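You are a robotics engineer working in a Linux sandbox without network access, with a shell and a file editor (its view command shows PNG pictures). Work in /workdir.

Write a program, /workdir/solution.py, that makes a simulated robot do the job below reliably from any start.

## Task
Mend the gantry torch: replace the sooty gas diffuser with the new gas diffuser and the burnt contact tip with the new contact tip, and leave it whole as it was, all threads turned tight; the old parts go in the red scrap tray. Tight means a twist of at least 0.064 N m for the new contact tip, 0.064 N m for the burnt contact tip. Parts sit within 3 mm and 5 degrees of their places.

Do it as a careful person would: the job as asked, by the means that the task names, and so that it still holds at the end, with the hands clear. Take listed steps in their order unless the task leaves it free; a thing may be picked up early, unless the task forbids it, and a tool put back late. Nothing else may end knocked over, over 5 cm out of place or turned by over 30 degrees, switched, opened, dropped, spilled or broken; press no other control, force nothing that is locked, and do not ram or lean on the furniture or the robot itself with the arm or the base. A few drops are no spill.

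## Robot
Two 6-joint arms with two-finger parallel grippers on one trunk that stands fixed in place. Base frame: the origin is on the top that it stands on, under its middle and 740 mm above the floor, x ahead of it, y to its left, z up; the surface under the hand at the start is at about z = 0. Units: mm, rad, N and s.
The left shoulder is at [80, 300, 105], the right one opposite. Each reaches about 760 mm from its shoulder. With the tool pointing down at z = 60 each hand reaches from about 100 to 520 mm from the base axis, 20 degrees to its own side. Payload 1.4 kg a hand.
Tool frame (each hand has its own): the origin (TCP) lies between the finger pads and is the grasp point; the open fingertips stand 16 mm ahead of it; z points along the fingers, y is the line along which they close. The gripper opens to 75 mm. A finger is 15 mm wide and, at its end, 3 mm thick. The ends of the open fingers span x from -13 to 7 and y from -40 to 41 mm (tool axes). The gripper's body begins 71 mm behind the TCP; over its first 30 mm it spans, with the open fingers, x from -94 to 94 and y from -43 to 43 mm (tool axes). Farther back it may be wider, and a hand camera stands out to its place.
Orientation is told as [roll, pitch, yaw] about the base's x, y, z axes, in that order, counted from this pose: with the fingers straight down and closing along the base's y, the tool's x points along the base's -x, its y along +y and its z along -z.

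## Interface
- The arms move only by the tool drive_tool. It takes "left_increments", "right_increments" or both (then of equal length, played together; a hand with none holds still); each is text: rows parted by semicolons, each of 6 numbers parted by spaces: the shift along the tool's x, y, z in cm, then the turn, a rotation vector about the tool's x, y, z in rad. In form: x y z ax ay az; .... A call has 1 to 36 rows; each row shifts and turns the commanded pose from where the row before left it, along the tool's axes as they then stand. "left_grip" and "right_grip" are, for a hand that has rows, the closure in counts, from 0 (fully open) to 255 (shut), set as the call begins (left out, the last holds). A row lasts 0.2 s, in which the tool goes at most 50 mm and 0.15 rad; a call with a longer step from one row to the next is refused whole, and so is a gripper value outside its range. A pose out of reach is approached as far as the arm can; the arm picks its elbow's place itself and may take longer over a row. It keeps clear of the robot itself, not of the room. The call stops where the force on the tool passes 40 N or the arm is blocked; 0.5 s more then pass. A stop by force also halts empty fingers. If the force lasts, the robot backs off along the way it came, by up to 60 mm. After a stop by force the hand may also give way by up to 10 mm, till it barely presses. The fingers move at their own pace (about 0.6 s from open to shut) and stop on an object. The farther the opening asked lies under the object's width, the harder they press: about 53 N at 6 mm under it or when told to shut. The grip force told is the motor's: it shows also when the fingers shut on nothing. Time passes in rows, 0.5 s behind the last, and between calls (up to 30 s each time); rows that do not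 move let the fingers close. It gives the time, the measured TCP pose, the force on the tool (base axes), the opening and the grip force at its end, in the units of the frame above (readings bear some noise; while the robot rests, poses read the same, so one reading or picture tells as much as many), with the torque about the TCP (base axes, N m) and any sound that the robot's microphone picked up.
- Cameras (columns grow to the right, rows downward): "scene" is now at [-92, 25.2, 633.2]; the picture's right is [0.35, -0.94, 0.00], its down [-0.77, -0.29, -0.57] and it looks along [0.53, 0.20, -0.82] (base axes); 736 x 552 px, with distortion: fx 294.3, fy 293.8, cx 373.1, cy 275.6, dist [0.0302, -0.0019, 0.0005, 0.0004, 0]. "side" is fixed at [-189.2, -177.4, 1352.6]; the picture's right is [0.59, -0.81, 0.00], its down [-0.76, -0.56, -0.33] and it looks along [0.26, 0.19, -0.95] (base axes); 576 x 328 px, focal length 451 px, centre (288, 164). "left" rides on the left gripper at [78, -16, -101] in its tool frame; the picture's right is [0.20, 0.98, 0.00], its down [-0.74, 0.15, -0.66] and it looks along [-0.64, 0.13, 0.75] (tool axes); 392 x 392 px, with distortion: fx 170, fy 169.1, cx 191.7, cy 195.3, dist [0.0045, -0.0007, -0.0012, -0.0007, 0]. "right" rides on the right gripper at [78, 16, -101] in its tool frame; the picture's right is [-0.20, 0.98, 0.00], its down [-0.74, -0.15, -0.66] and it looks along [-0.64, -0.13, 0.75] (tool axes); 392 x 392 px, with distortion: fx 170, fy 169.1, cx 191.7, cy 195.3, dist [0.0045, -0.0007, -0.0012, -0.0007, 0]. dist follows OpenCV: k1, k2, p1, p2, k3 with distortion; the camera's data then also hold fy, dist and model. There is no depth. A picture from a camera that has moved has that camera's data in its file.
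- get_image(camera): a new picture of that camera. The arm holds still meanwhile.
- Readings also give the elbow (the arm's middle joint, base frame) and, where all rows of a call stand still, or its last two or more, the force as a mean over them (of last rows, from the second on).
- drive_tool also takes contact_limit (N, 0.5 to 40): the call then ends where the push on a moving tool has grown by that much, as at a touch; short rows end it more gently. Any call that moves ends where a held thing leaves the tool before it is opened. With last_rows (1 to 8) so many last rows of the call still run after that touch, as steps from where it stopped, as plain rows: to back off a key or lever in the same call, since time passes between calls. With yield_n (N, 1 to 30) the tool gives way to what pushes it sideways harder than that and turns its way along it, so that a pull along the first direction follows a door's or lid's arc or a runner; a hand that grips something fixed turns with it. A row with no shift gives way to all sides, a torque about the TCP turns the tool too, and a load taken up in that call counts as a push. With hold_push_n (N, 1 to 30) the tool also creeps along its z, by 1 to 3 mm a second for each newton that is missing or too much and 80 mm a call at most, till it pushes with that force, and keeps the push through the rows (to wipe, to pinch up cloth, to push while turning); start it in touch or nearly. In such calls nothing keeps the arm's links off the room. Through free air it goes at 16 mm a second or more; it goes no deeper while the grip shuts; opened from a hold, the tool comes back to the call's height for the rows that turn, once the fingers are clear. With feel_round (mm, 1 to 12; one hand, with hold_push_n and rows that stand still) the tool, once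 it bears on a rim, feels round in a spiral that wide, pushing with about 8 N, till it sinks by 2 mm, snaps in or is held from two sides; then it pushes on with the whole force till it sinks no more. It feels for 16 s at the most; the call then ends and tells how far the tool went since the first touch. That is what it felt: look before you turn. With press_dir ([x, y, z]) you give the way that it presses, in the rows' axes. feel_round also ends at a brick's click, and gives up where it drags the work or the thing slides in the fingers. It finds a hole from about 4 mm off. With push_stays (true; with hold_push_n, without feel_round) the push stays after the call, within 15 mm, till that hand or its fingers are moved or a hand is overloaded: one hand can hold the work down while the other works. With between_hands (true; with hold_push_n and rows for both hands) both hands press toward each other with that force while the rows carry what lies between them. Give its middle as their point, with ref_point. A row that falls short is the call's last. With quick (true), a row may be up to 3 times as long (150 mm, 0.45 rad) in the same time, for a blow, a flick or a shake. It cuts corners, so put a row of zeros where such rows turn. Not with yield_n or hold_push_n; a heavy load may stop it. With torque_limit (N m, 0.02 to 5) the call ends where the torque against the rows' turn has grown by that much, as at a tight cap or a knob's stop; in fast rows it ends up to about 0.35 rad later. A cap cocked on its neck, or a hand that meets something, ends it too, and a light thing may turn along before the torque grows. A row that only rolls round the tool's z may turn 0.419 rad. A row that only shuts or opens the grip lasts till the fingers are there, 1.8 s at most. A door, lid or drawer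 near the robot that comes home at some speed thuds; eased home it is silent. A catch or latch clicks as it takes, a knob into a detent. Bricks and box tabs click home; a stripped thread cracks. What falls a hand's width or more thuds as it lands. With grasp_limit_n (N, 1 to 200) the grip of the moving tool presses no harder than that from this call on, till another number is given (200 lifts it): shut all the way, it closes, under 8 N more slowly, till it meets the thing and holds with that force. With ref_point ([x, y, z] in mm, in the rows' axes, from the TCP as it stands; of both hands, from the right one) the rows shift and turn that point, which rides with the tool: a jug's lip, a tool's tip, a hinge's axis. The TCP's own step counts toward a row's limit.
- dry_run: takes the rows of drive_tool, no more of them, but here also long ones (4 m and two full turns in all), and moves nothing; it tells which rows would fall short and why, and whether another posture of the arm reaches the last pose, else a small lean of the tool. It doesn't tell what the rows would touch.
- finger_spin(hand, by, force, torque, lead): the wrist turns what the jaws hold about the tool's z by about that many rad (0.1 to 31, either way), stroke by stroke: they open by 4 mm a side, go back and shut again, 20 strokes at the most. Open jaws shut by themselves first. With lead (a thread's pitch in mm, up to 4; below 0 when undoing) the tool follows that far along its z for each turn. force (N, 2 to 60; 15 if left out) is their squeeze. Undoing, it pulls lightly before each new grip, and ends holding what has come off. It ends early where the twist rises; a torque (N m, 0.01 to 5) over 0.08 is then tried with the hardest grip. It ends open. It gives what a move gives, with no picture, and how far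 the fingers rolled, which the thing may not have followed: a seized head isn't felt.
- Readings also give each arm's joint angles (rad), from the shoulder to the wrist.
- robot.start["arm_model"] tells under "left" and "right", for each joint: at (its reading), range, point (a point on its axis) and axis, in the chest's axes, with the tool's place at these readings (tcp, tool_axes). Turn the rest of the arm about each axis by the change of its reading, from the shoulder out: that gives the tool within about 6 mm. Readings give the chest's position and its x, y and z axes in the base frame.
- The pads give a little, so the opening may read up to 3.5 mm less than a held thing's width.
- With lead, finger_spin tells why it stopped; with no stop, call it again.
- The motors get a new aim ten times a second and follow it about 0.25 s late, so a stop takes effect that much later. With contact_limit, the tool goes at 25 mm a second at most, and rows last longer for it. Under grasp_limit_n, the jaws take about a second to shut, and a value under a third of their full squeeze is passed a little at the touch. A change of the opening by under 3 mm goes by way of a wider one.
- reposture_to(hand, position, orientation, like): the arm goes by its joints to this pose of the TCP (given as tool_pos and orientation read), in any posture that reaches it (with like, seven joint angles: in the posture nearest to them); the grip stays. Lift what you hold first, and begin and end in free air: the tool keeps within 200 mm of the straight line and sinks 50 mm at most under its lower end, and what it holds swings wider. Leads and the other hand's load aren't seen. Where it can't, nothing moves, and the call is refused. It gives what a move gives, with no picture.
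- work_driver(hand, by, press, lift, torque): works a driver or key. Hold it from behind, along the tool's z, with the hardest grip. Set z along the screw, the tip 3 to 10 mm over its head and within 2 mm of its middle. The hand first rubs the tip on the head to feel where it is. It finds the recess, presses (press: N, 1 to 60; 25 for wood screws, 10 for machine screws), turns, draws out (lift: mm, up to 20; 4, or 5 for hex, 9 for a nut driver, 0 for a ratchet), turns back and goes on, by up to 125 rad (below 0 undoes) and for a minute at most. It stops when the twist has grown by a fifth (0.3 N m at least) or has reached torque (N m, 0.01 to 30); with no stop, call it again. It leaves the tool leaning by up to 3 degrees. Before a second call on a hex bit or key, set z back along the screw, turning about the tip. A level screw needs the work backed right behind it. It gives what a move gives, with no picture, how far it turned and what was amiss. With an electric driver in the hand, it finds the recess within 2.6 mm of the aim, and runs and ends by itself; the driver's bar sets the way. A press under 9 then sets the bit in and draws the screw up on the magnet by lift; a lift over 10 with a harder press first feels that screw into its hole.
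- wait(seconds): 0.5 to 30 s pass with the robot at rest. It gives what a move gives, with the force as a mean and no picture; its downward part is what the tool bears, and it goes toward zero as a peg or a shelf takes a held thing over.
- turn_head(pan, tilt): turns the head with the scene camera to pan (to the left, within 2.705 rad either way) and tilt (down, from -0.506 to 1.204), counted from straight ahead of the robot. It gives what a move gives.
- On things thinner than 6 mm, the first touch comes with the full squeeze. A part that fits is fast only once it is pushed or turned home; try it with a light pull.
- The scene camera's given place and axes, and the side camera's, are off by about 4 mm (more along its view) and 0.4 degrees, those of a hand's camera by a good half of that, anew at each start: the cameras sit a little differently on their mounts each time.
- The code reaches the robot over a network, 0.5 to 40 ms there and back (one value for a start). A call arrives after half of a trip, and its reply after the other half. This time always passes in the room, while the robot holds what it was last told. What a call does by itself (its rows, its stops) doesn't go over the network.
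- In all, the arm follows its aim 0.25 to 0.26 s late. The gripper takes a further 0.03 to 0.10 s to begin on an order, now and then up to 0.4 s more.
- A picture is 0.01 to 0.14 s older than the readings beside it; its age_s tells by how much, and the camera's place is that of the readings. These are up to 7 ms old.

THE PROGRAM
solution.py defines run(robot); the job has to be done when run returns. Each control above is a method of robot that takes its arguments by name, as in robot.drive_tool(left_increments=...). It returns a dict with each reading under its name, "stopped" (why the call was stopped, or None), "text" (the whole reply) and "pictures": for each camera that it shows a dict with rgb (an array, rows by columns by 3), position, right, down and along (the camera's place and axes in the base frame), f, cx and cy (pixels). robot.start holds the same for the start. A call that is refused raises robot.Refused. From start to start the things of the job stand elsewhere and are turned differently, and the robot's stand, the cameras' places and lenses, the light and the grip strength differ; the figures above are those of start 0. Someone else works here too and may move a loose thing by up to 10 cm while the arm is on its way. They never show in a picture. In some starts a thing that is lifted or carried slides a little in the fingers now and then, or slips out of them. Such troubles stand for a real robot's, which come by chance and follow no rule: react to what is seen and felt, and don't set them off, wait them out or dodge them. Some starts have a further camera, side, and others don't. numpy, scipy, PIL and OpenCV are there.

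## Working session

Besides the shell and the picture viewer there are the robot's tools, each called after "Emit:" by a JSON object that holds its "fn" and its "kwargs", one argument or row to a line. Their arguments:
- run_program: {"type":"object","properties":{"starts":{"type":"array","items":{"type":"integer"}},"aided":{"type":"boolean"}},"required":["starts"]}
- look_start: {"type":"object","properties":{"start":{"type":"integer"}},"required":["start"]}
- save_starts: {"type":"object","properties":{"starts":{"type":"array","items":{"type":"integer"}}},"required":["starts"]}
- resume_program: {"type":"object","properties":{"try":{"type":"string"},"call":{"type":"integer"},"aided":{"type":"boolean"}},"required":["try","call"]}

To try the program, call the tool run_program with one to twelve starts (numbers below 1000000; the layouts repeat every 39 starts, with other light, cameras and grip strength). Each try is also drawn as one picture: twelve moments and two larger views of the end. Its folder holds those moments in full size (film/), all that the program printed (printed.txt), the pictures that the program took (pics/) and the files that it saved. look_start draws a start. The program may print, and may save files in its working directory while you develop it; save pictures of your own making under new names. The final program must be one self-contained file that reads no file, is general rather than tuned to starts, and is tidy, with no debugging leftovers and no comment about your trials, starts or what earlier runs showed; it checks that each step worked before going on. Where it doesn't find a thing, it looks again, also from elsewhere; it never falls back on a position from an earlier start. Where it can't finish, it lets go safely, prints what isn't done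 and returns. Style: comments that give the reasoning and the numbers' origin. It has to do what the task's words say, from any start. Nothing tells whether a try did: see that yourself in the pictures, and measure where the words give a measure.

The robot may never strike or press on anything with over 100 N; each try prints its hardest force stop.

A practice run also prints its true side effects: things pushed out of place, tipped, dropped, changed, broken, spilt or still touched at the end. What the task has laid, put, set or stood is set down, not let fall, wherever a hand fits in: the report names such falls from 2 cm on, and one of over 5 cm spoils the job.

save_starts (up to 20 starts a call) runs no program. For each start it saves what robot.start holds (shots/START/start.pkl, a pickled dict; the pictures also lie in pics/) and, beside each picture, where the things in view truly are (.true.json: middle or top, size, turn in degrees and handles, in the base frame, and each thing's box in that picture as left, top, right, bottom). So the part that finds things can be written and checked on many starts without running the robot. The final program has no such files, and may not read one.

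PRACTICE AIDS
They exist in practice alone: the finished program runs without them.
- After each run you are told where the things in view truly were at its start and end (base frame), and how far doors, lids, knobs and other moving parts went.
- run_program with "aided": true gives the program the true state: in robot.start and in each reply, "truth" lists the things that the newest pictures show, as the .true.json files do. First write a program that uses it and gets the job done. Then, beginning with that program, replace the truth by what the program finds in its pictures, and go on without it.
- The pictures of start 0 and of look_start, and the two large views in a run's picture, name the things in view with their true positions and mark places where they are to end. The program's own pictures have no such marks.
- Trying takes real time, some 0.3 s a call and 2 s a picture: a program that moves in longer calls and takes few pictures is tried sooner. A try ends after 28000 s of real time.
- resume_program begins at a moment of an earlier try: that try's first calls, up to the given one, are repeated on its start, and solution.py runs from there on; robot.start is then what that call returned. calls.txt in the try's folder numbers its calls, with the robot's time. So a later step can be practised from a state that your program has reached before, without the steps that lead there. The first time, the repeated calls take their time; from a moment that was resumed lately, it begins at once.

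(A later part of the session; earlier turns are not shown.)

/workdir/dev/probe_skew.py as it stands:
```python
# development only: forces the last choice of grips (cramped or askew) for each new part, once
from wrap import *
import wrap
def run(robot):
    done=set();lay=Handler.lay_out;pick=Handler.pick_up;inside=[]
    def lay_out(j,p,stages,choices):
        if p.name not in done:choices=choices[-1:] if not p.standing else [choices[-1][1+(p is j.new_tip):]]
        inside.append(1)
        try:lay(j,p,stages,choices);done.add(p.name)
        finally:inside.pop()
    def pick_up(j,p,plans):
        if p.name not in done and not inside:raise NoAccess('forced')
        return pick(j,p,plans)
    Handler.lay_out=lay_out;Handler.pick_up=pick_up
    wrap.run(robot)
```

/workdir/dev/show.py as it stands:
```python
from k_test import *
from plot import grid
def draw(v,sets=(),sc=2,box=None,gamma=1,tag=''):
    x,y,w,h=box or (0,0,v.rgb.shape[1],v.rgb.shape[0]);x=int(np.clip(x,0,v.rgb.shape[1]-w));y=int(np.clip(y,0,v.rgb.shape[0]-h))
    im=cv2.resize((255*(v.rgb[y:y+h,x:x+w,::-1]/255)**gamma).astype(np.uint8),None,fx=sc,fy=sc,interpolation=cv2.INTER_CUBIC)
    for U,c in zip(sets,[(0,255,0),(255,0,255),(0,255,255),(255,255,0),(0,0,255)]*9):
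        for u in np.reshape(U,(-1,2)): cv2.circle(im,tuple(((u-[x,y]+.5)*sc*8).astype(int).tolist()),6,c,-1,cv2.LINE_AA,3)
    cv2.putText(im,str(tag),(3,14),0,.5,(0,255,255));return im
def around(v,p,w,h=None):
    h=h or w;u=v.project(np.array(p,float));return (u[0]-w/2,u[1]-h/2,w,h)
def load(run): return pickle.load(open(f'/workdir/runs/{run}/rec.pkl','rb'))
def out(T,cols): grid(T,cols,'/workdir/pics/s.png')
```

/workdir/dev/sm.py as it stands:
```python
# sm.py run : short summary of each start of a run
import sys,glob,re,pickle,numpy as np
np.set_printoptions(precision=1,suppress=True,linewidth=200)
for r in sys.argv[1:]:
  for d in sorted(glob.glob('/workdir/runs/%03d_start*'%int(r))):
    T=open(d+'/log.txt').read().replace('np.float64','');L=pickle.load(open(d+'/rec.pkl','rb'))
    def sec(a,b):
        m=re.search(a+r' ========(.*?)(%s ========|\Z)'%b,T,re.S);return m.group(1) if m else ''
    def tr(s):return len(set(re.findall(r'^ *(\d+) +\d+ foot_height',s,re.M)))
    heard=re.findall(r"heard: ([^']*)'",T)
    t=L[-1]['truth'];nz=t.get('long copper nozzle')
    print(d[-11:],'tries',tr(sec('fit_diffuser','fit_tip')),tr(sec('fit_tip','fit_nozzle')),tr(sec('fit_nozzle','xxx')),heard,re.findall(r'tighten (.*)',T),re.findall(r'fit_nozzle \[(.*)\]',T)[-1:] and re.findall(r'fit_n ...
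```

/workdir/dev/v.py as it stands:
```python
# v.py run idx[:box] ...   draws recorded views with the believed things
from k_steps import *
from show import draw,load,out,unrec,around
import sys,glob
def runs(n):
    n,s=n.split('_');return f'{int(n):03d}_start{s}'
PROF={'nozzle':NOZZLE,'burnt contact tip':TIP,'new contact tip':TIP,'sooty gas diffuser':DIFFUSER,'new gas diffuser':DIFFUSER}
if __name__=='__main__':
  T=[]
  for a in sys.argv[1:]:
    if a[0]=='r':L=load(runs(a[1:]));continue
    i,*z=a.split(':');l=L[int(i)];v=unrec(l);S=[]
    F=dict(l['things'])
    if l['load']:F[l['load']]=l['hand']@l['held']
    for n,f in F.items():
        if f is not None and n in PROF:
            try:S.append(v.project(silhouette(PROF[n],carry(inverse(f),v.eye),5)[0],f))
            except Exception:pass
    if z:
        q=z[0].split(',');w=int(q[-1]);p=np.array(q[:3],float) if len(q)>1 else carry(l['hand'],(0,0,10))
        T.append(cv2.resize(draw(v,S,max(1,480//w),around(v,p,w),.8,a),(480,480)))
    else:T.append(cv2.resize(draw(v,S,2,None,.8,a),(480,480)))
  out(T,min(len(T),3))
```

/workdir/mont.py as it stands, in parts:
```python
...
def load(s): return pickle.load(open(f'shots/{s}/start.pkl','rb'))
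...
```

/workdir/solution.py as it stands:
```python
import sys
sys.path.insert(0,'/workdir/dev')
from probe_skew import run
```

Emit:
{"fn": "run_program", "kwargs": {
  "starts": [316,313,320,322],
  "aided": true
}}

```text
start 316: the program ran to its end; ended at 1065 s after 499 calls; force stops 0; side effects: none; picture: runs/060_start316/film.png
truly, at the start (base frame, mm): new gas diffuser middle [200.0, -356.0, 10.0], turned -46.0 degrees; new contact tip middle [169.0, -131.0, 6.0], turned -56.0 degrees; long copper nozzle middle [280.0, -140.0, 103.0], turned -90.0 degrees; scrap top [270.0, 160.0, 4.0], turned -90.0 degrees; red scrap tray middle [270.0, 160.0, 16.0], turned -90.0 degrees; leaflet middle [464.0, -97.0, 133.0], turned -94.0 degrees
truly, at the end (base frame, mm): new gas diffuser middle [280.0, -140.0, 89.0], turned -78.0 degrees; new contact tip middle [280.0, -140.0, 117.0], turned -150.0 degrees; long copper nozzle middle [279.0, -140.0, 103.0], turned -91.0 degrees; sooty gas diffuser middle [271.0, 160.0, 14.0], turned -59.0 degrees; burnt contact tip middle [270.0, 131.0, 27.0], turned -120.0 degrees; scrap top [270.0, 160.0, 4.0], turned -90.0 degrees; red scrap tray middle [270.0, 160.0, 16.0], turned -90.0 degrees; leaflet middle [464.0, -97.0, 133.0], turned -94.0 degrees
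The torch is mended.
calls 499 pics 56 time 1064.4 cpu 24

start 313: the program ran to its end; ended at 1143 s after 534 calls; force stops 0; side effects: none; picture: runs/060_start313/film.png
truly, at the start (base frame, mm): new gas diffuser middle [172.0, -250.0, 10.0], turned -123.0 degrees; new contact tip middle [305.0, -321.0, 6.0], turned -100.0 degrees; long copper nozzle middle [230.0, -90.0, 103.0], turned -90.0 degrees; burnt contact tip middle [230.0, -90.0, 117.0], turned -90.0 degrees; scrap top [220.0, 210.0, 4.0], turned -90.0 degrees; leaflet middle [454.0, -131.0, 133.0], turned -100.0 degrees; red scrap tray middle [220.0, 210.0, 16.0], turned -90.0 degrees
truly, at the end (base frame, mm): new gas diffuser middle [230.0, -90.0, 89.0], turned 29.0 degrees; new contact tip middle [230.0, -90.0, 117.0], turned -45.0 degrees; long copper nozzle middle [230.0, -90.0, 103.0], turned -90.0 degrees; sooty gas diffuser middle [220.0, 243.0, 14.0], turned -106.0 degrees; burnt contact tip middle [223.0, 177.0, 27.0], turned -106.0 degrees; scrap top [220.0, 210.0, 4.0], turned -90.0 degrees; red scrap tray middle [220.0, 210.0, 16.0], turned -90.0 degrees; leaflet middle [454.0, -120.0, 133.0], turned -102.0 degrees
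The torch is mended.
calls 534 pics 59 time 1142.3 cpu 27

start 320: the program ran to its end; ended at 1199 s after 563 calls; force stops 0; side effects: none; picture: runs/060_start320/film.png
truly, at the start (base frame, mm): new gas diffuser middle [223.0, -197.0, 10.0], turned 116.0 degrees; new contact tip middle [354.0, -201.0, 6.0], turned 83.0 degrees; long copper nozzle middle [280.0, 10.0, 103.0], turned -90.0 degrees; burnt contact tip middle [280.0, 10.0, 117.0], turned -90.0 degrees; scrap top [270.0, 310.0, 4.0], turned -90.0 degrees; red scrap tray middle [270.0, 310.0, 16.0], turned -90.0 degrees; leaflet middle [497.0, 66.0, 133.0], turned -78.0 degrees
truly, at the end (base frame, mm): new gas diffuser middle [280.0, 10.0, 89.0], turned -16.0 degrees; new contact tip middle [280.0, 10.0, 117.0], turned 106.0 degrees; long copper nozzle middle [281.0, 9.0, 104.0], turned -45.0 degrees; sooty gas diffuser middle [270.0, 281.0, 14.0], turned -29.0 degrees; burnt contact tip middle [270.0, 341.0, 27.0], turned 30.0 degrees; scrap top [270.0, 310.0, 4.0], turned -90.0 degrees; red scrap tray middle [270.0, 310.0, 16.0], turned -90.0 degrees
Trouble in the step 'take the nozzle off': the left arm stopped: stopped in row 9 (left hand): the held thing left the tool; the commanded pose is now the measured one
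Trouble in the step 'screw the new contact tip in tight': the right hand does not get to its place
The torch is mended.
calls 563 pics 63 time 1199.0 cpu 27

start 322: the program ran to its end; ended at 1434 s after 731 calls; force stops 0; side effects: none; picture: runs/060_start322/film.png
truly, at the start (base frame, mm): new gas diffuser middle [346.0, 76.0, 10.0], turned 73.0 degrees; new contact tip middle [256.0, -132.0, 23.0], turned 15.0 degrees; long copper nozzle middle [280.0, -40.0, 103.0], turned -90.0 degrees; burnt contact tip middle [280.0, -40.0, 117.0], turned -90.0 degrees; scrap top [270.0, 260.0, 4.0], turned -90.0 degrees; red scrap tray middle [270.0, 260.0, 16.0], turned -90.0 degrees; leaflet middle [520.0, 88.0, 133.0], turned -93.0 degrees
truly, at the end (base frame, mm): new gas diffuser middle [280.0, -40.0, 89.0], turned -6.0 degrees; new contact tip middle [280.0, -40.0, 117.0], turned 59.0 degrees; long copper nozzle middle [280.0, -40.0, 103.0], turned -91.0 degrees; sooty gas diffuser middle [270.0, 232.0, 14.0], turned -44.0 degrees; burnt contact tip middle [270.0, 290.0, 27.0], turned 14.0 degrees; scrap top [270.0, 260.0, 4.0], turned -90.0 degrees; red scrap tray middle [270.0, 260.0, 16.0], turned -90.0 degrees
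The torch is mended.
calls 731 pics 61 time 1433.8 cpu 25
```

```bash
cd /workdir; cp dev/solution_v4.py solution.py; cd dev; python3 sm.py 60; grep -v "dry:" ../runs/060_start313/log.txt | sed -n '/fit_diffuser/,/fit_nozzle/p' | grep -v "swing_back\|sees \(scrap\|tip rack\|burnt\|sooty\|nozzle\)" | cut -c1-170 | head -70
```

```text
60_start313 tries 2 1 2 ['pop', 'snap'] ['[0.0, 0.02, 0.19] friction 0.03'] -0.4 (-90.0, 0) ['forced', 'forced', 'no hand gets at the new contact tip', 'forced'] oor 0 dry 0 settle 1
60_start316 tries 2 1 2 ['pop', 'snap'] ['[0.08, 0.17, 0.11, 0.04, 0.06, 0.18] friction 0.03'] -0.1 (-91.0, 2) ['forced', 'forced', 'forced'] oor 0 dry 0 settle 0
60_start320 tries 2 1 2 ['pop', 'snap'] ['[(0.01), (0.03), (0.23)] friction 0.03'] 1.2 (-45.0, 2) ['the left arm stopped: stopped in row 9 (left hand): the held thing left the tool; the commanded pose is now the measured one', 'forced', 'forced', 'the right hand does not get to its place', 'forced'] oor 0 dry 0 settle 3
60_start322 tries 2 1 6 ['pop', 'snap'] ['[(0.12), (0.02), (0.04), (0.11), (0.14), (-0.01), (0.06), (0.2)] friction 0.04'] -0.5 (-91.0, 1) ['forced', 'forced', 'forced'] oor 0 dry 0 settle 6
 196  436 fit_diffuser ========
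 199  441 sees new contact tip [  76.5 -231.4    5.5] lying-10 fit0.91 err [ 1.5 -0.4 -0.5]
 199  441 sees new gas diffuser [ -57.6 -160.7   10. ] up fit1.03 err [ 0.4 -0.7  0. ]
 199  441 survey #22
 199  441 TROUBLE forced
 202  450 approach new gas diffuser cost3 op38 arc0 r [ -60.  -161.6   96.7] h-30 l0.26 o38.0
 203  450 sight_torch #23 True r [ -58.4 -162.1   97.1] h-30 l0.25 o38.0 sd0.5
 203  450 sees new gas diffuser [ -58.5 -160.4   10. ] up fit1.03 err [-0.5 -0.4  0. ]
 205  452 sight_torch #24 True r [ -58.4 -160.9   47. ] h-30 l0.25 o38.0 sd0.4
 205  452 sees new gas diffuser [ -57.9 -160.    10. ] up fit1.03 err [ 0.1 -0.   0. ]
 209  460 shut_on r [ -57.3 -161.    21.7] h-30 l0.24 o19.3 F[ 0.3 -0.6  0.7]
 210  462 lift r [ -56.1 -161.    96.4] h-30 l0.23 o19.3
 213  468 sight_torch #25 True r [-106.7  -27.7   93.9] h89 l0.24 o19.3 sd0.3 load err [ 0.1 -0.7 -0.7]
 213  468 measure_load [-0.4 -0.6 -1.9 -0.  -0.  -0. ] 30 -> err [ 0.7 -1.1 -2.6]
 213  468 bring r [-106.7  -27.7   93.9] h89 l0.24 o19.3 goal [-105.5  -32.2    0. ]
 215  473 let_go r [-105.   -31.1   21.7] h89 l0.24 o19.3 foot [-104.5  -32.6   -1.9] F[-0.1 -1.6  0.5]
 224  499 approach new gas diffuser cost12 op38 arc0 l [-110.3  -28.1   99.4] h-89 l0.29 o38.3
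 225  499 sight_torch #26 True l [-110.2  -27.7   99.1] h-89 l0.29 o38.3 sd0.4
 225  499 sees new gas diffuser [-105.2  -32.5   10. ] up fit1.03 err [-0.2 -0.5  0. ]
 227  502 sight_torch #27 True l [-108.7  -28.7   49.9] h-90 l0.29 o38.3 sd0.5
 227  502 sees new gas diffuser [-105.1  -32.7   10. ] up fit1.03 err [-0.1 -0.7  0. ]
 236  517 shut_on l [-105.4  -29.5   21.3] h-90 l0.27 o19.2 F[0.2 0.8 0.2]
 237  520 lift l [-104.8  -31.1   92.1] h-90 l0.27 o19.2
 240  522 sight_torch #28 True l [  2.6   2.3 152.7] h-59 l0.28 o19.2 sd0.2 load err [ 0.3 -0.5  0.4]
 240  522 measure_load [ 0.2  0.1  0.1 -0.   0.  -0. ] 30 -> err [ 0.5 -0.6  0.4]
 240  522 bring l [  2.6   2.3 152.7] h-59 l0.28 o19.2 goal [ 0.  0. 79.]
 242  524 sight_torch #29 True l [ -5.7   1.8 122.3] h-60 l0.26 o19.2 sd0.2 load err [-0.   0.1  0. ]
 250  537 settle [4.1 0.8 5. ] [2.4 0.1 4.8] [ 0.7 -0.3  4.7] [1.3 0.  0.4] [1.3 0.2 0.5] [1.3 0.  0.5] [1.6 0.5 0.2] [1.5 0.6 0.1] [1.2 0.5 0.1]
 252  540 foot_height [-0.5 -0.7 91.6] F[-0.6  0.1 -0.8]
 252  540 foot_height [-0.5 -0.7 91.6] F[-0.6  0.1 -0.8]
 253  542 foot_height [ 0.4 -0.3 78.9] F[ 1.7 -2.6  2.5]
 253  542 let_go l [ -1.4   2.6 100.1] h-59 l0.28 o19.2 foot [ 0.4 -0.3 78.9] F[ 1.7 -2.6  2.5]
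 257  548 sight_torch #30 True l [ -0.1   1.9 157.2] h-59 l0.29 o33.1 sd0.2
 257  548 check_on_torch 0.69
 257  548 fit_tip ========
 260  555 sees new contact tip [  76.5 -231.4    5.5] lying-10 fit0.91 err [ 1.5 -0.4 -0.5]
 260  555 survey #31
 260  555 TROUBLE forced
 263  563 approach new contact tip cost94 op46 arc0 r [  69.6 -233.7   94.1] h21 l0.58 o47.2
 264  563 sight_torch #32 False r [  69.6 -233.7   94.1] h21 l0.58 o47.2 sd1.3
 264  563 sees new contact tip [  74.7 -230.8    5.5] lying-10 fit0.99 err [-0.3  0.2 -0.5]
 266  565 sight_torch #33 False r [  66.3 -233.6   46.5] h21 l0.58 o47.2 sd1.3
 266  565 sees new contact tip [  74.4 -231.6    5.5] lying-10 fit0.95 err [-0.6 -0.6 -0.5]
 270  574 shut_on r [  66.3 -233.5   18. ] h21 l0.57 o11.9 F[ 0.8 -1.5  1.2]
 271  577 lift r [  65.2 -233.6   91.6] h21 l0.57 o11.9
 275  587 sight_torch #34 True r [-138.6  -35.5   92.8] h30 l0.57 o11.9 sd0.3 load err [0.8 0.7 0.3]
 275  587 measure_load [-0.5 -0.4  1.  -0.   0.1 -0. ] 33 -> err [1.9 0.9 0.8]
 275  587 bring r [-138.6  -35.5   92.8] h30 l0.57 o11.9 goal [-150.   -43.6    5.5]
 277  592 let_go r [-137.3  -38.5   18.5] h29 l0.58 o11.9 foot [-148.1  -45.4    6.6] F[-1.7  1.4  3.7]
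 283  607 TROUBLE no hand gets at the new contact tip
 287  622 approach new contact tip cost17 op29 arc0 l [-132.9  -33.9   89.2] h-149 l0.47 o29.2
 288  622 sight_torch #35 False l [-132.9  -33.9   89.2] h-149 l0.47 o29.2 sd1.1
 288  622 sees new contact tip [-130.3  -35.3    5.5] lying29 fit1.00 err [-0.3 -0.3 -0.5]
 290  624 sight_torch #36 False l [-131.1  -31.8   44.1] h-150 l0.47 o29.2 sd1.1
 290  624 sees new contact tip [-129.6  -34.7    5.5] lying29 fit0.97 err [ 0.4  0.3 -0.5]
 296  635 shut_on l [-129.1  -35.1   17.9] h-149 l0.48 o12.2 F[ 0.1 -0.9 -0.2]
 297  638 lift l [-128.8  -35.5   90.2] h-149 l0.48 o12.1
 300  641 sight_torch #37 False l [-107.   -32.7   89.4] h-120 l0.47 o12.1 sd1.1 load err [-0.1  1.2 -1. ]
 300  641 measure_load [ 0.4 -0.  -2.8  0.  -0.   0. ] 34 -> err [-1.6 -1.2 -0.6]
 300  641 bring l [-107.   -32.7   89.4] h-120 l0.47 o12.1 goal [-116.8  -51.7    5.5]
 302  646 let_go l [-104.3  -30.1   18. ] h-120 l0.48 o12.1 foot [-117.1  -52.2    6. ] F[0.  0.3 0.1]
 311  671 approach new contact tip cost14 op29 arc0 r [-105.   -29.7   90.9] h59 l0.37 o28.9
 312  671 sight_torch #38 True r [-105.   -29.9   90.9] h59 l0.37 o28.9 sd0.4
 312  671 sees new contact tip [-103.1  -30.4    5.5] lying59 fit1.00 err [ 0.9  1.6 -0.5]
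 314  673 sight_torch #39 False r [-101.6  -28.6   47.9] h59 l0.37 o28.9 sd0.7
 314  673 sees new contact tip [-103.5  -30.2    5.5] lying59 fit0.98 err [ 0.5  1.8 -0.5]
 318  681 shut_on r [-102.8  -28.8   19. ] h59 l0.37 o12.1 F[-1.  -1.2  0.2]
 319  684 lift r [-101.8  -26.7   91.4] h60 l0.38 o12.1
 322  691 sight_torch #40 True r [  3.8 -11.5 165.9] h105 l1.18 o12.1 sd0.4 load err [-0.7  1.5  2.2]
 322  691 measure_load [-0.2 -0.4 -0.5  0.2 -0.1 -0. ] 47 -> err [-0.2  1.5  1.7]
```

```bash
cd /workdir/dev; grep -v "dry:" ../runs/060_start320/log.txt | sed -n '/take_nozzle_off/,/scrap ====/p;/fit_tip/,/foot_height/p' | grep -v "swing_back\|sees \(scrap\|tip rack\|burnt\|sooty\)" | cut -c1-190 | head -90
```

```text
  30   64 take_nozzle_off ========
  33   72 sees new contact tip [  74.8 -211.6    5.5] lying-10 fit0.93 err [ 0.8 -0.6 -0.5]
  33   72 sees new gas diffuser [ -56.3 -207.6   10. ] up fit1.03 err [ 0.7 -0.6  0. ]
  33   72 survey #7
  36   80 approach nozzle cost6 op45 arc0 l [ -4.4   2.7 219.1] h-60 l0.41 o46.0
  37   80 sight_torch #8 True l [ -4.5   2.5 219. ] h-60 l0.41 o46.0 sd0.4
  41   89 shut_on l [ -1.8   2.9 123.8] h-59 l0.42 o27.9 F[ 1.3 -0.4 -0.2]
  42   92    !! drive_tool ['heard: pop'] None
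  42   92 lift l [ -2.4   4.9 218.2] h-59 l0.41 o27.9
  43   92 sight_torch #9 True l [ -2.2   4.9 218. ] h-59 l0.41 o27.9 sd0.4 load err [-0.6  2.  -0.8]
  43   92 measure_load [ 1.  -0.5  4.3 -0.5 -0.2 -0. ] 84 -> err [-0.4  1.2  3.5]
  43   92 foot_height [ -0.7   1.1 163.5] F[-1.6  1.8 -5.3]
  43   92 holder_bare False 0.29
  46   97 sight_torch #10 True l [-134.1  -22.7  124.6] h-60 l0.39 o27.5 sd0.4 load err [0.9 1.1 5. ]
  46   97 measure_load [ 0.3 -0.1 -1.4 -0.3 -0.2 -0. ] 86 -> err [1.1 1.  3.6]
  46   97 bring l [-134.1  -22.7  124.6] h-60 l0.39 o27.5 goal [-129.3  -29.9    0. ]
  47  100    !! drive_tool [] stopped in row 9 (left hand): the held thing left the tool; the commanded pose is now the measured one
  47  100 TROUBLE the left arm stopped: stopped in row 9 (left hand): the held thing left the tool; the commanded pose is now the measured one
  47  100 recover ========
  53  112 take_nozzle_off ========
  53  112 search nozzle
  54  112 sees new contact tip [  74.8 -211.6    5.5] lying-10 fit0.91 err [ 0.8 -0.6 -0.5]
  54  112 sees new gas diffuser [ -56.2 -207.6   10. ] up fit1.03 err [ 0.8 -0.6  0. ]
  54  112 sees nozzle [-119.7  -49.8   13.8] lying-59 fit0.87 err [ 0.3  0.2 -0.2]
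  54  112 survey #11
  54  112 scrap ======== burnt contact tip
 259  542 fit_tip ========
 262  549 sees new contact tip [  75.  -211.6    5.5] lying-10 fit0.92 err [ 1.  -0.6 -0.5]
 262  549 sees nozzle [-120.   -50.    13.8] lying-69 fit0.95 err [ 0.   0.  -0.2]
 262  549 survey #32
 262  549 TROUBLE forced
 265  558 approach new contact tip cost21 op46 arc0 r [  70.6 -211.7   92.5] h21 l0.28 o46.3
 266  558 sight_torch #33 False r [  70.6 -211.7   92.5] h21 l0.28 o46.3 sd1.4
 266  558 sees new contact tip [  76.5 -210.7    5.5] lying-10 fit0.93 err [ 2.5  0.3 -0.5]
 268  561 sight_torch #34 False r [  71.8 -212.9   48.1] h21 l0.27 o46.3 sd1.3
 268  561 sees new contact tip [  77.  -211.4    5.5] lying-10 fit0.93 err [ 3.  -0.4 -0.5]
 274  572 shut_on r [  72.7 -210.8   19.1] h21 l0.28 o11.9 F[-1.1  0.5 -0.1]
 275  575 lift r [  73.6 -212.1   94. ] h21 l0.28 o11.9
 278  583 sight_torch #35 True r [  -7.2 -100.2   93.5] h-59 l0.28 o11.9 sd0.3 load err [ 2.9 -4.7 -1.1]
 278  583 measure_load [-0.3 -0.8 -4.  -0.2 -0.  -0. ] 41 -> err [ 0.2 -1.6 -0.8]
 278  583 bring r [  -7.2 -100.2   93.5] h-59 l0.28 o11.9 goal [-15.5 -85.3   5.5]
 280  588 let_go r [  -4.7 -104.6   18.4] h-60 l0.29 o11.9 foot [-16.5 -85.6   5. ] F[-1.  -1.2  3.1]
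 288  608 approach new contact tip cost7 op29 arc0 r [  -3.  -109.4   89.4] h-59 l0.51 o29.0
 289  608 sight_torch #36 True r [  -3.3 -109.    89.5] h-59 l0.51 o29.0 sd0.2
 289  608 sees new contact tip [  -6.2 -104.4    5.5] lying-59 fit0.96 err [ 0.8 -1.4 -0.5]
 291  610 sight_torch #37 True r [  -3.  -108.8   45.7] h-60 l0.52 o29.0 sd0.2
 291  610 sees new contact tip [  -6.2 -104.1    5.5] lying-59 fit0.97 err [ 0.8 -1.1 -0.5]
 295  619 shut_on r [  -2.4 -108.1   18.6] h-60 l0.52 o11.8 F[ 1.  -0.3  1.2]
 296  621 lift r [  -1.7 -106.4   92.9] h-59 l0.53 o11.8
 299  629 sight_torch #38 True r [-10.2 -14.7 162.2] h59 l1.01 o11.8 sd0.5 load err [0.2 1.5 1.3]
 299  629 measure_load [-0.  -0.2 -0.2  0.1 -0.1  0. ] 44 -> err [0.4 1.3 1.1]
 299  629 bring r [-10.2 -14.7 162.2] h59 l1.01 o11.8 goal [ 0.  0. 94.]
 301  631 sight_torch #39 True r [-11.3 -14.6 128.4] h60 l1.01 o11.8 sd0.3 load err [1.4 1.4 0.4]
 309  643 TROUBLE the right hand does not get to its place
 309  643 settle [5.1 4.3 6.1] [5.5 4.  6.1] [5.6 4.  6.1] [5.7 3.9 6.2] [5.8 3.7 6.1] [5.8 3.7 6.1] [5.7 3.8 6.1] [5.7 3.8 6.2] [5.4 4.1 6.5]
 309  643 recover ========
 317  661 sight_torch #40 True r [  40.2 -101.3   91.5] h150 l0.53 o11.8 sd0.4 load err [ 0.2  1.2 -0.6]
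 317  661 measure_load [ 0.1 -0.1  0.3 -0.1  0.  -0. ] 37 -> err [-0.1  1.4 -0.7]
 317  661 bring r [  40.2 -101.3   91.5] h150 l0.53 o11.8 goal [  65.3 -115.9    5.5]
 319  666 let_go r [  40.3 -102.5   18. ] h150 l0.53 o11.8 foot [  64.4 -116.1    4.9] F[-1.  -0.3  2.3]
 324  678 fit_tip ========
 325  678 sees new contact tip [  45.3 -107.1    5.5] lying150 fit0.91 err [ 0.3 -0.1 -0.5]
 325  678 sees nozzle [-120.1  -49.6   13.8] lying-69 fit0.95 err [-0.1  0.4 -0.2]
 325  678 survey #41
 328  688 approach new contact tip cost13 op29 arc0 r [  41.1 -105.6   90.2] h149 l0.38 o29.2
 329  688 sight_torch #42 True r [  40.9 -106.3   89.9] h149 l0.38 o29.2 sd0.3
 329  688 sees new contact tip [  44.4 -105.7    5.5] lying150 fit0.99 err [-0.6  1.3 -0.5]
 331  690 sight_torch #43 False r [  42.2 -104.4   48.7] h150 l0.38 o29.2 sd0.7
 331  690 sees new contact tip [  44.3 -105.6    5.5] lying150 fit0.99 err [-0.7  1.4 -0.5]
 335  698 shut_on r [  42.4 -104.1   18.3] h149 l0.38 o12.2 F[-2.  -0.7  0.5]
 336  701 lift r [  42.4 -102.8   90. ] h150 l0.37 o11.8
 339  709 sight_torch #44 True r [ -8.8 -13.6 155.8] h75 l1.15 o11.8 sd0.4 load err [-0.6 -0.4  1.9]
 339  709 measure_load [ 0.4 -0.1 -1.4  0.3 -0.   0. ] 52 -> err [-0.3 -0.1  0.5]
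 339  709 bring r [ -8.8 -13.6 155.8] h75 l1.15 o11.8 goal [ 0.  0. 94.]
 341  711 sight_torch #45 True r [ -5.1 -13.3 130. ] h75 l1.18 o11.8 sd0.3 load err [ 0.5 -0.7  1.1]
 344  716 foot_height [-1.1  0.4 98.8] F[-2.3 -3.7  3.9]
```

View /workdir/runs/060_start313/film.png

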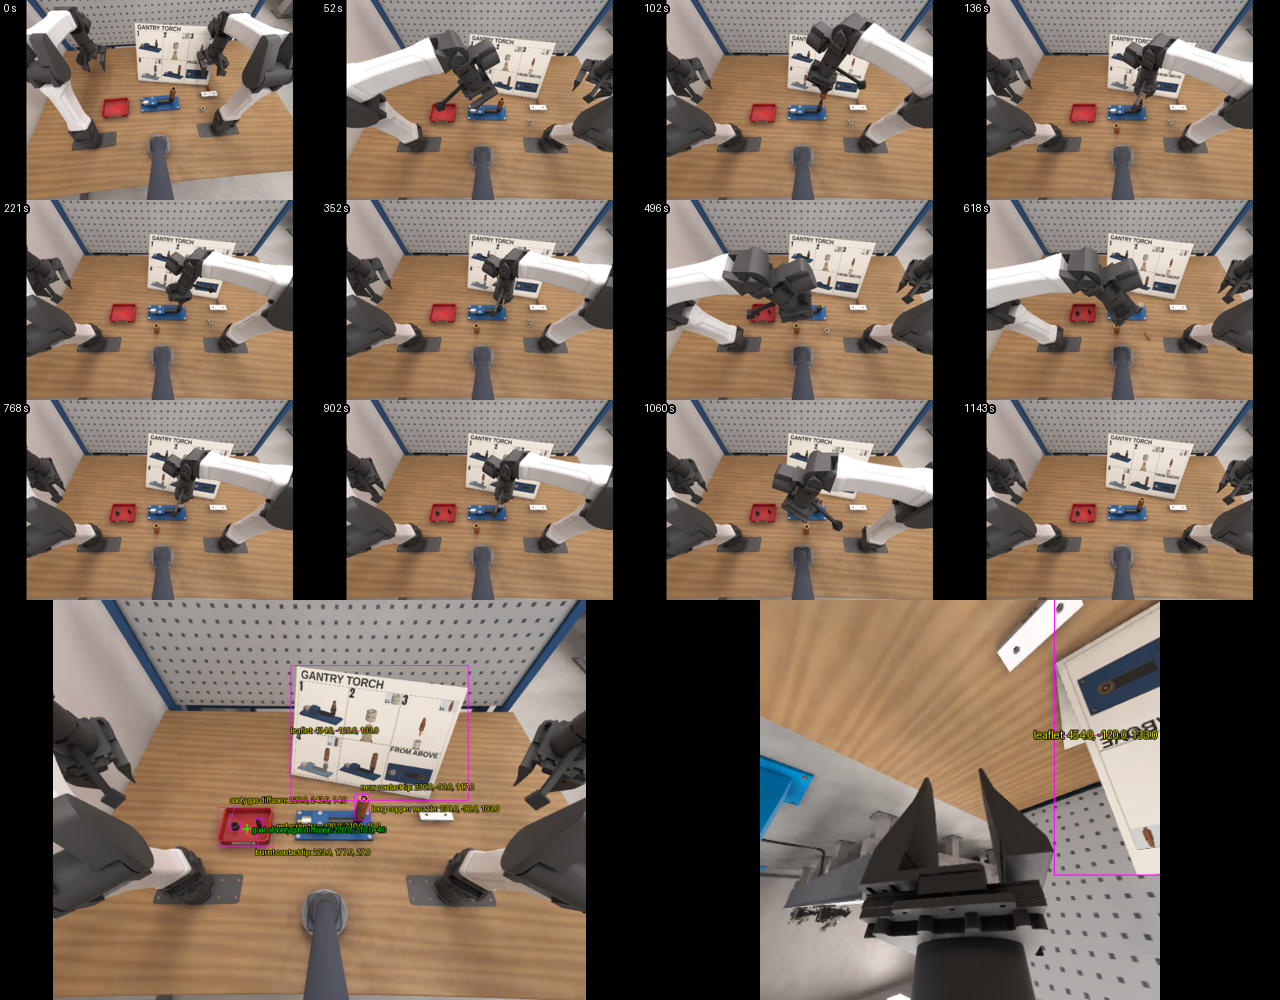

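```bash
cd /workdir/dev; cat > t39.py <<'EOF'
import pickle,numpy as np,sys
np.set_printoptions(precision=1,suppress=True)
L=pickle.load(open('../runs/'+sys.argv[1]+'/rec.pkl','rb'));o=None
for i,r in enumerate(L):
    t=r['truth'].get('leaflet')
    if t and (o is None or np.abs(t[0]-o).max()>.5):print(i,r['n'],r['tag'],t,'last seen before:',last if o is not None else None);o=t[0]
    if t:last=i,r['n']
EOF
python3 t39.py 060_start313; python3 v.py r60_313 31 32 33 34; grep -v "dry:" ../runs/060_start322/log.txt | sed -n '/fit_nozzle ====/,$p' | cut -c1-200 | grep -v "sees" | head -70
```

```text
0 8 survey (array([224., -41., 133.]), -100.0, 0) last seen before: None
34 275 look (array([224., -30., 133.]), -102.0, 0) last seen before: (33, 266)
 602 1203 fit_nozzle ========
 605 1209 survey #49
 605 1209 TROUBLE forced
 608 1220 approach nozzle cost6 op45 arc0 l [-120.    67.1  133. ] h44 l0.25 o45.6
 609 1220 sight_torch #50 True l [-119.2   66.9  133.3] h44 l0.25 o45.6 sd0.3
 611 1223 sight_torch #51 True l [-119.6   69.1   97. ] h44 l0.25 o45.6 sd0.2
 614 1229 shut_on l [-117.8   67.8   59.6] h44 l0.25 o26.8 F[ 0.2 -0.6  0.3]
 615 1232 lift l [-118.2   68.2  130.5] h44 l0.25 o26.8
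 618 1234 sight_torch #52 True l [-119.7   22.6  128.9] h45 l0.23 o26.8 sd0.3 load err [1.4 1.  0.2]
 618 1234 measure_load [-0.6  0.1 -1.2 -0.3 -0.   0. ] 85 -> err [ 0.8  0.8 -1. ]
 618 1234 bring l [-119.7   22.6  128.9] h45 l0.23 o26.8 goal [-120.6   18.7    0. ]
 620 1238 let_go l [-120.1   19.2   59.7] h45 l0.24 o26.8 foot [-120.7   19.7   -1.2] F[ 0.4  1.6 -0.4]
 628 1260 approach nozzle cost6 op45 arc0 r [-124.3   12.   132.7] h59 l0.41 o45.4
 629 1260 sight_torch #53 True r [-125.    12.6  132.6] h60 l0.41 o45.4 sd0.3
 631 1262 sight_torch #54 True r [-123.2   12.2   99.8] h59 l0.42 o45.4 sd0.3
 636 1272 shut_on r [-123.4   14.5   58.8] h60 l0.43 o27.3 F[ 0.7  1.8 -0.1]
 637 1275 lift r [-125.2    8.6  132.8] h60 l0.42 o27.3
 640 1279 sight_torch #55 True r [ -2.6  -4.5 220.8] h60 l0.42 o27.3 sd0.2 load err [-0.4 -1.5 -0.1]
 640 1279 measure_load [ 0.2  0.   1.1 -0.  -0.   0. ] 73 -> err [-0.3 -1.3  1. ]
 640 1279 bring r [ -2.6  -4.5 220.8] h60 l0.42 o27.3 goal [ 0.  0. 65.]
 642 1281 sight_torch #56 True r [ -3.5  -6.3 198.9] h59 l0.41 o27.3 sd0.2 load err [-0.2 -1.2  1.1]
 650 1293 settle [1.7 2.7 2.9] [1.1 2.2 8.2] [0.8 0.6 0.6] [-0.6  1.5  0.4] [-0.7  1.3  0.7] [-0.5 -0.7 -2. ] [ 0.1 -0.8 -1.4] [-0.9  0.6 -1. ] [-0.3 -0.4  3.9]
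 659 1307 settle [0.9 1.9 0.7] [0.6 0.7 0.2] [0.8 0.4 0.1] [0.5 0.5 0.1] [-0.1  1.1  0.1] [0.7 0.2 0. ] [ 0.9 -0.1  0. ] [-0.   0.4  0.1] [ 0.8 -0.3  0. ]
 660 1310 foot_height [  0.2   1.  100.2] F[-0.3 -0.1  3.4]
 660 1310 foot_height [  0.2   1.  100.2] F[-0.3 -0.1  3.4]
 660 1310 foot_height [ 1.1  2.2 99.2] F[-0.3 -0.1  3.4]
 668 1323 foot_height [ 0.6  0.5 98.7] F[ 1.1 -0.4  1.4]
 668 1323 foot_height [ 0.6  0.5 98.7] F[ 1.1 -0.4  1.4]
 668 1323 foot_height [ 0.4  0.2 99. ] F[ 1.1 -0.4  1.4]
 678 1338 settle [1.5 0.9 4. ] [-0.  -1.2 -1.5] [0.1 0.9 0.9] [-0.7 -0.6 -1.5] [-0.4 -0.8 -1.5] [ 0.4 -1.3 -1.4] [-0.2 -0.7 -1.1] [-0.2 -0.6 -0.9] [-0.7  0.  -0.9]
 679 1340 foot_height [ 1.3  2.1 98.9] F[0.9 0.2 3.9]
 679 1340 foot_height [ 1.3  2.1 98.9] F[0.9 0.2 3.9]
 679 1340 foot_height [ 1.3  2.1 98.9] F[0.9 0.2 3.9]
 689 1356 settle [ 0.8  1.2 -1.3] [0.1 1.3 2. ] [0.7 0.4 1.5] [ 1.2 -0.5  1. ] [ 0.2  0.7 -2.8] [ 0.6  0.3 -0.9] [0.6 0.4 0.1] [0.5 0.5 0.1] [-0.3  0.8  0. ]
 690 1358 foot_height [-1.1 -1.4 99. ] F[ 1.1 -0.2  2.9]
 690 1358 foot_height [-1.1 -1.4 99. ] F[ 1.1 -0.2  2.9]
 690 1358 foot_height [-1.1 -1.4 99. ] F[ 1.1 -0.2  2.9]
 700 1373 settle [1.9 1.3 2.6] [1.  1.4 2.1] [-1.3 -1.9 -3. ] [-0.7 -0.8 -1.3] [1.9 1.9 3.4] [1.2 2.1 3.1] [-1.3 -2.  -2.6] [-0.7 -0.6 -0.7] [-0.4 -0.4 -0.3]
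 701 1376 foot_height [ 1.3  0.4 90.9] F[ 1.3  1.7 -0.7]
 701 1376 foot_height [ 1.3  0.4 90.9] F[ 1.3  1.7 -0.7]
 702 1378 foot_height [ 0.9  0.7 76.3] F[ 0.  -0.2 -0.8]
 702 1378 let_go r [ -3.   -4.9 134.8] h60 l0.44 o27.3 foot [ 0.9  0.7 76.3] F[ 0.  -0.2 -0.8]
 710 1398 approach nozzle cost1 op45 arc0 r [ -1.8   0.9 185.5] h45 l0.30 o45.7
 711 1398 sight_torch #57 True r [ -2.3   1.5 185. ] h45 l0.29 o45.7 sd0.2
 718 1411 shut_on r [ -1.6  -2.3 133.4] h46 l0.28 o27.0 F[-0.1  0.2  0.3]
 722 1420    !! drive_tool ['heard: snap'] None
 723 1422 let_go r [ -2.3  -1.7 122.5] h44 l0.32 o27.0 foot  F[ 0.5 -0.2 11.3]
 727 1428 sight_torch #58 True r [ -1.6  -1.7 176.7] h45 l0.32 o41.3 sd0.2
 727 1428 fit_nozzle [ 0.4 -0.  -0.5 -0.3 -0.6 -0. ] 128
 727 1428 scrap ======== burnt contact tip
 730 1434 survey #59
 730 1434 scrap ======== sooty gas diffuser
 731 1434 survey #60
 731 1434 rest_lead right [ -3.9  -7.7 -14.2 -23.7 -14.6 -20.8] [34.1 15.1  2.5  2.8  4.2  2.5]
 731 1434 rest_lead left [ -3.9  -6.1 -15.3  -2.5  -7.7  -6.3] [ 4.2 10.  -1.5  6.9  0.5  1.7]
```

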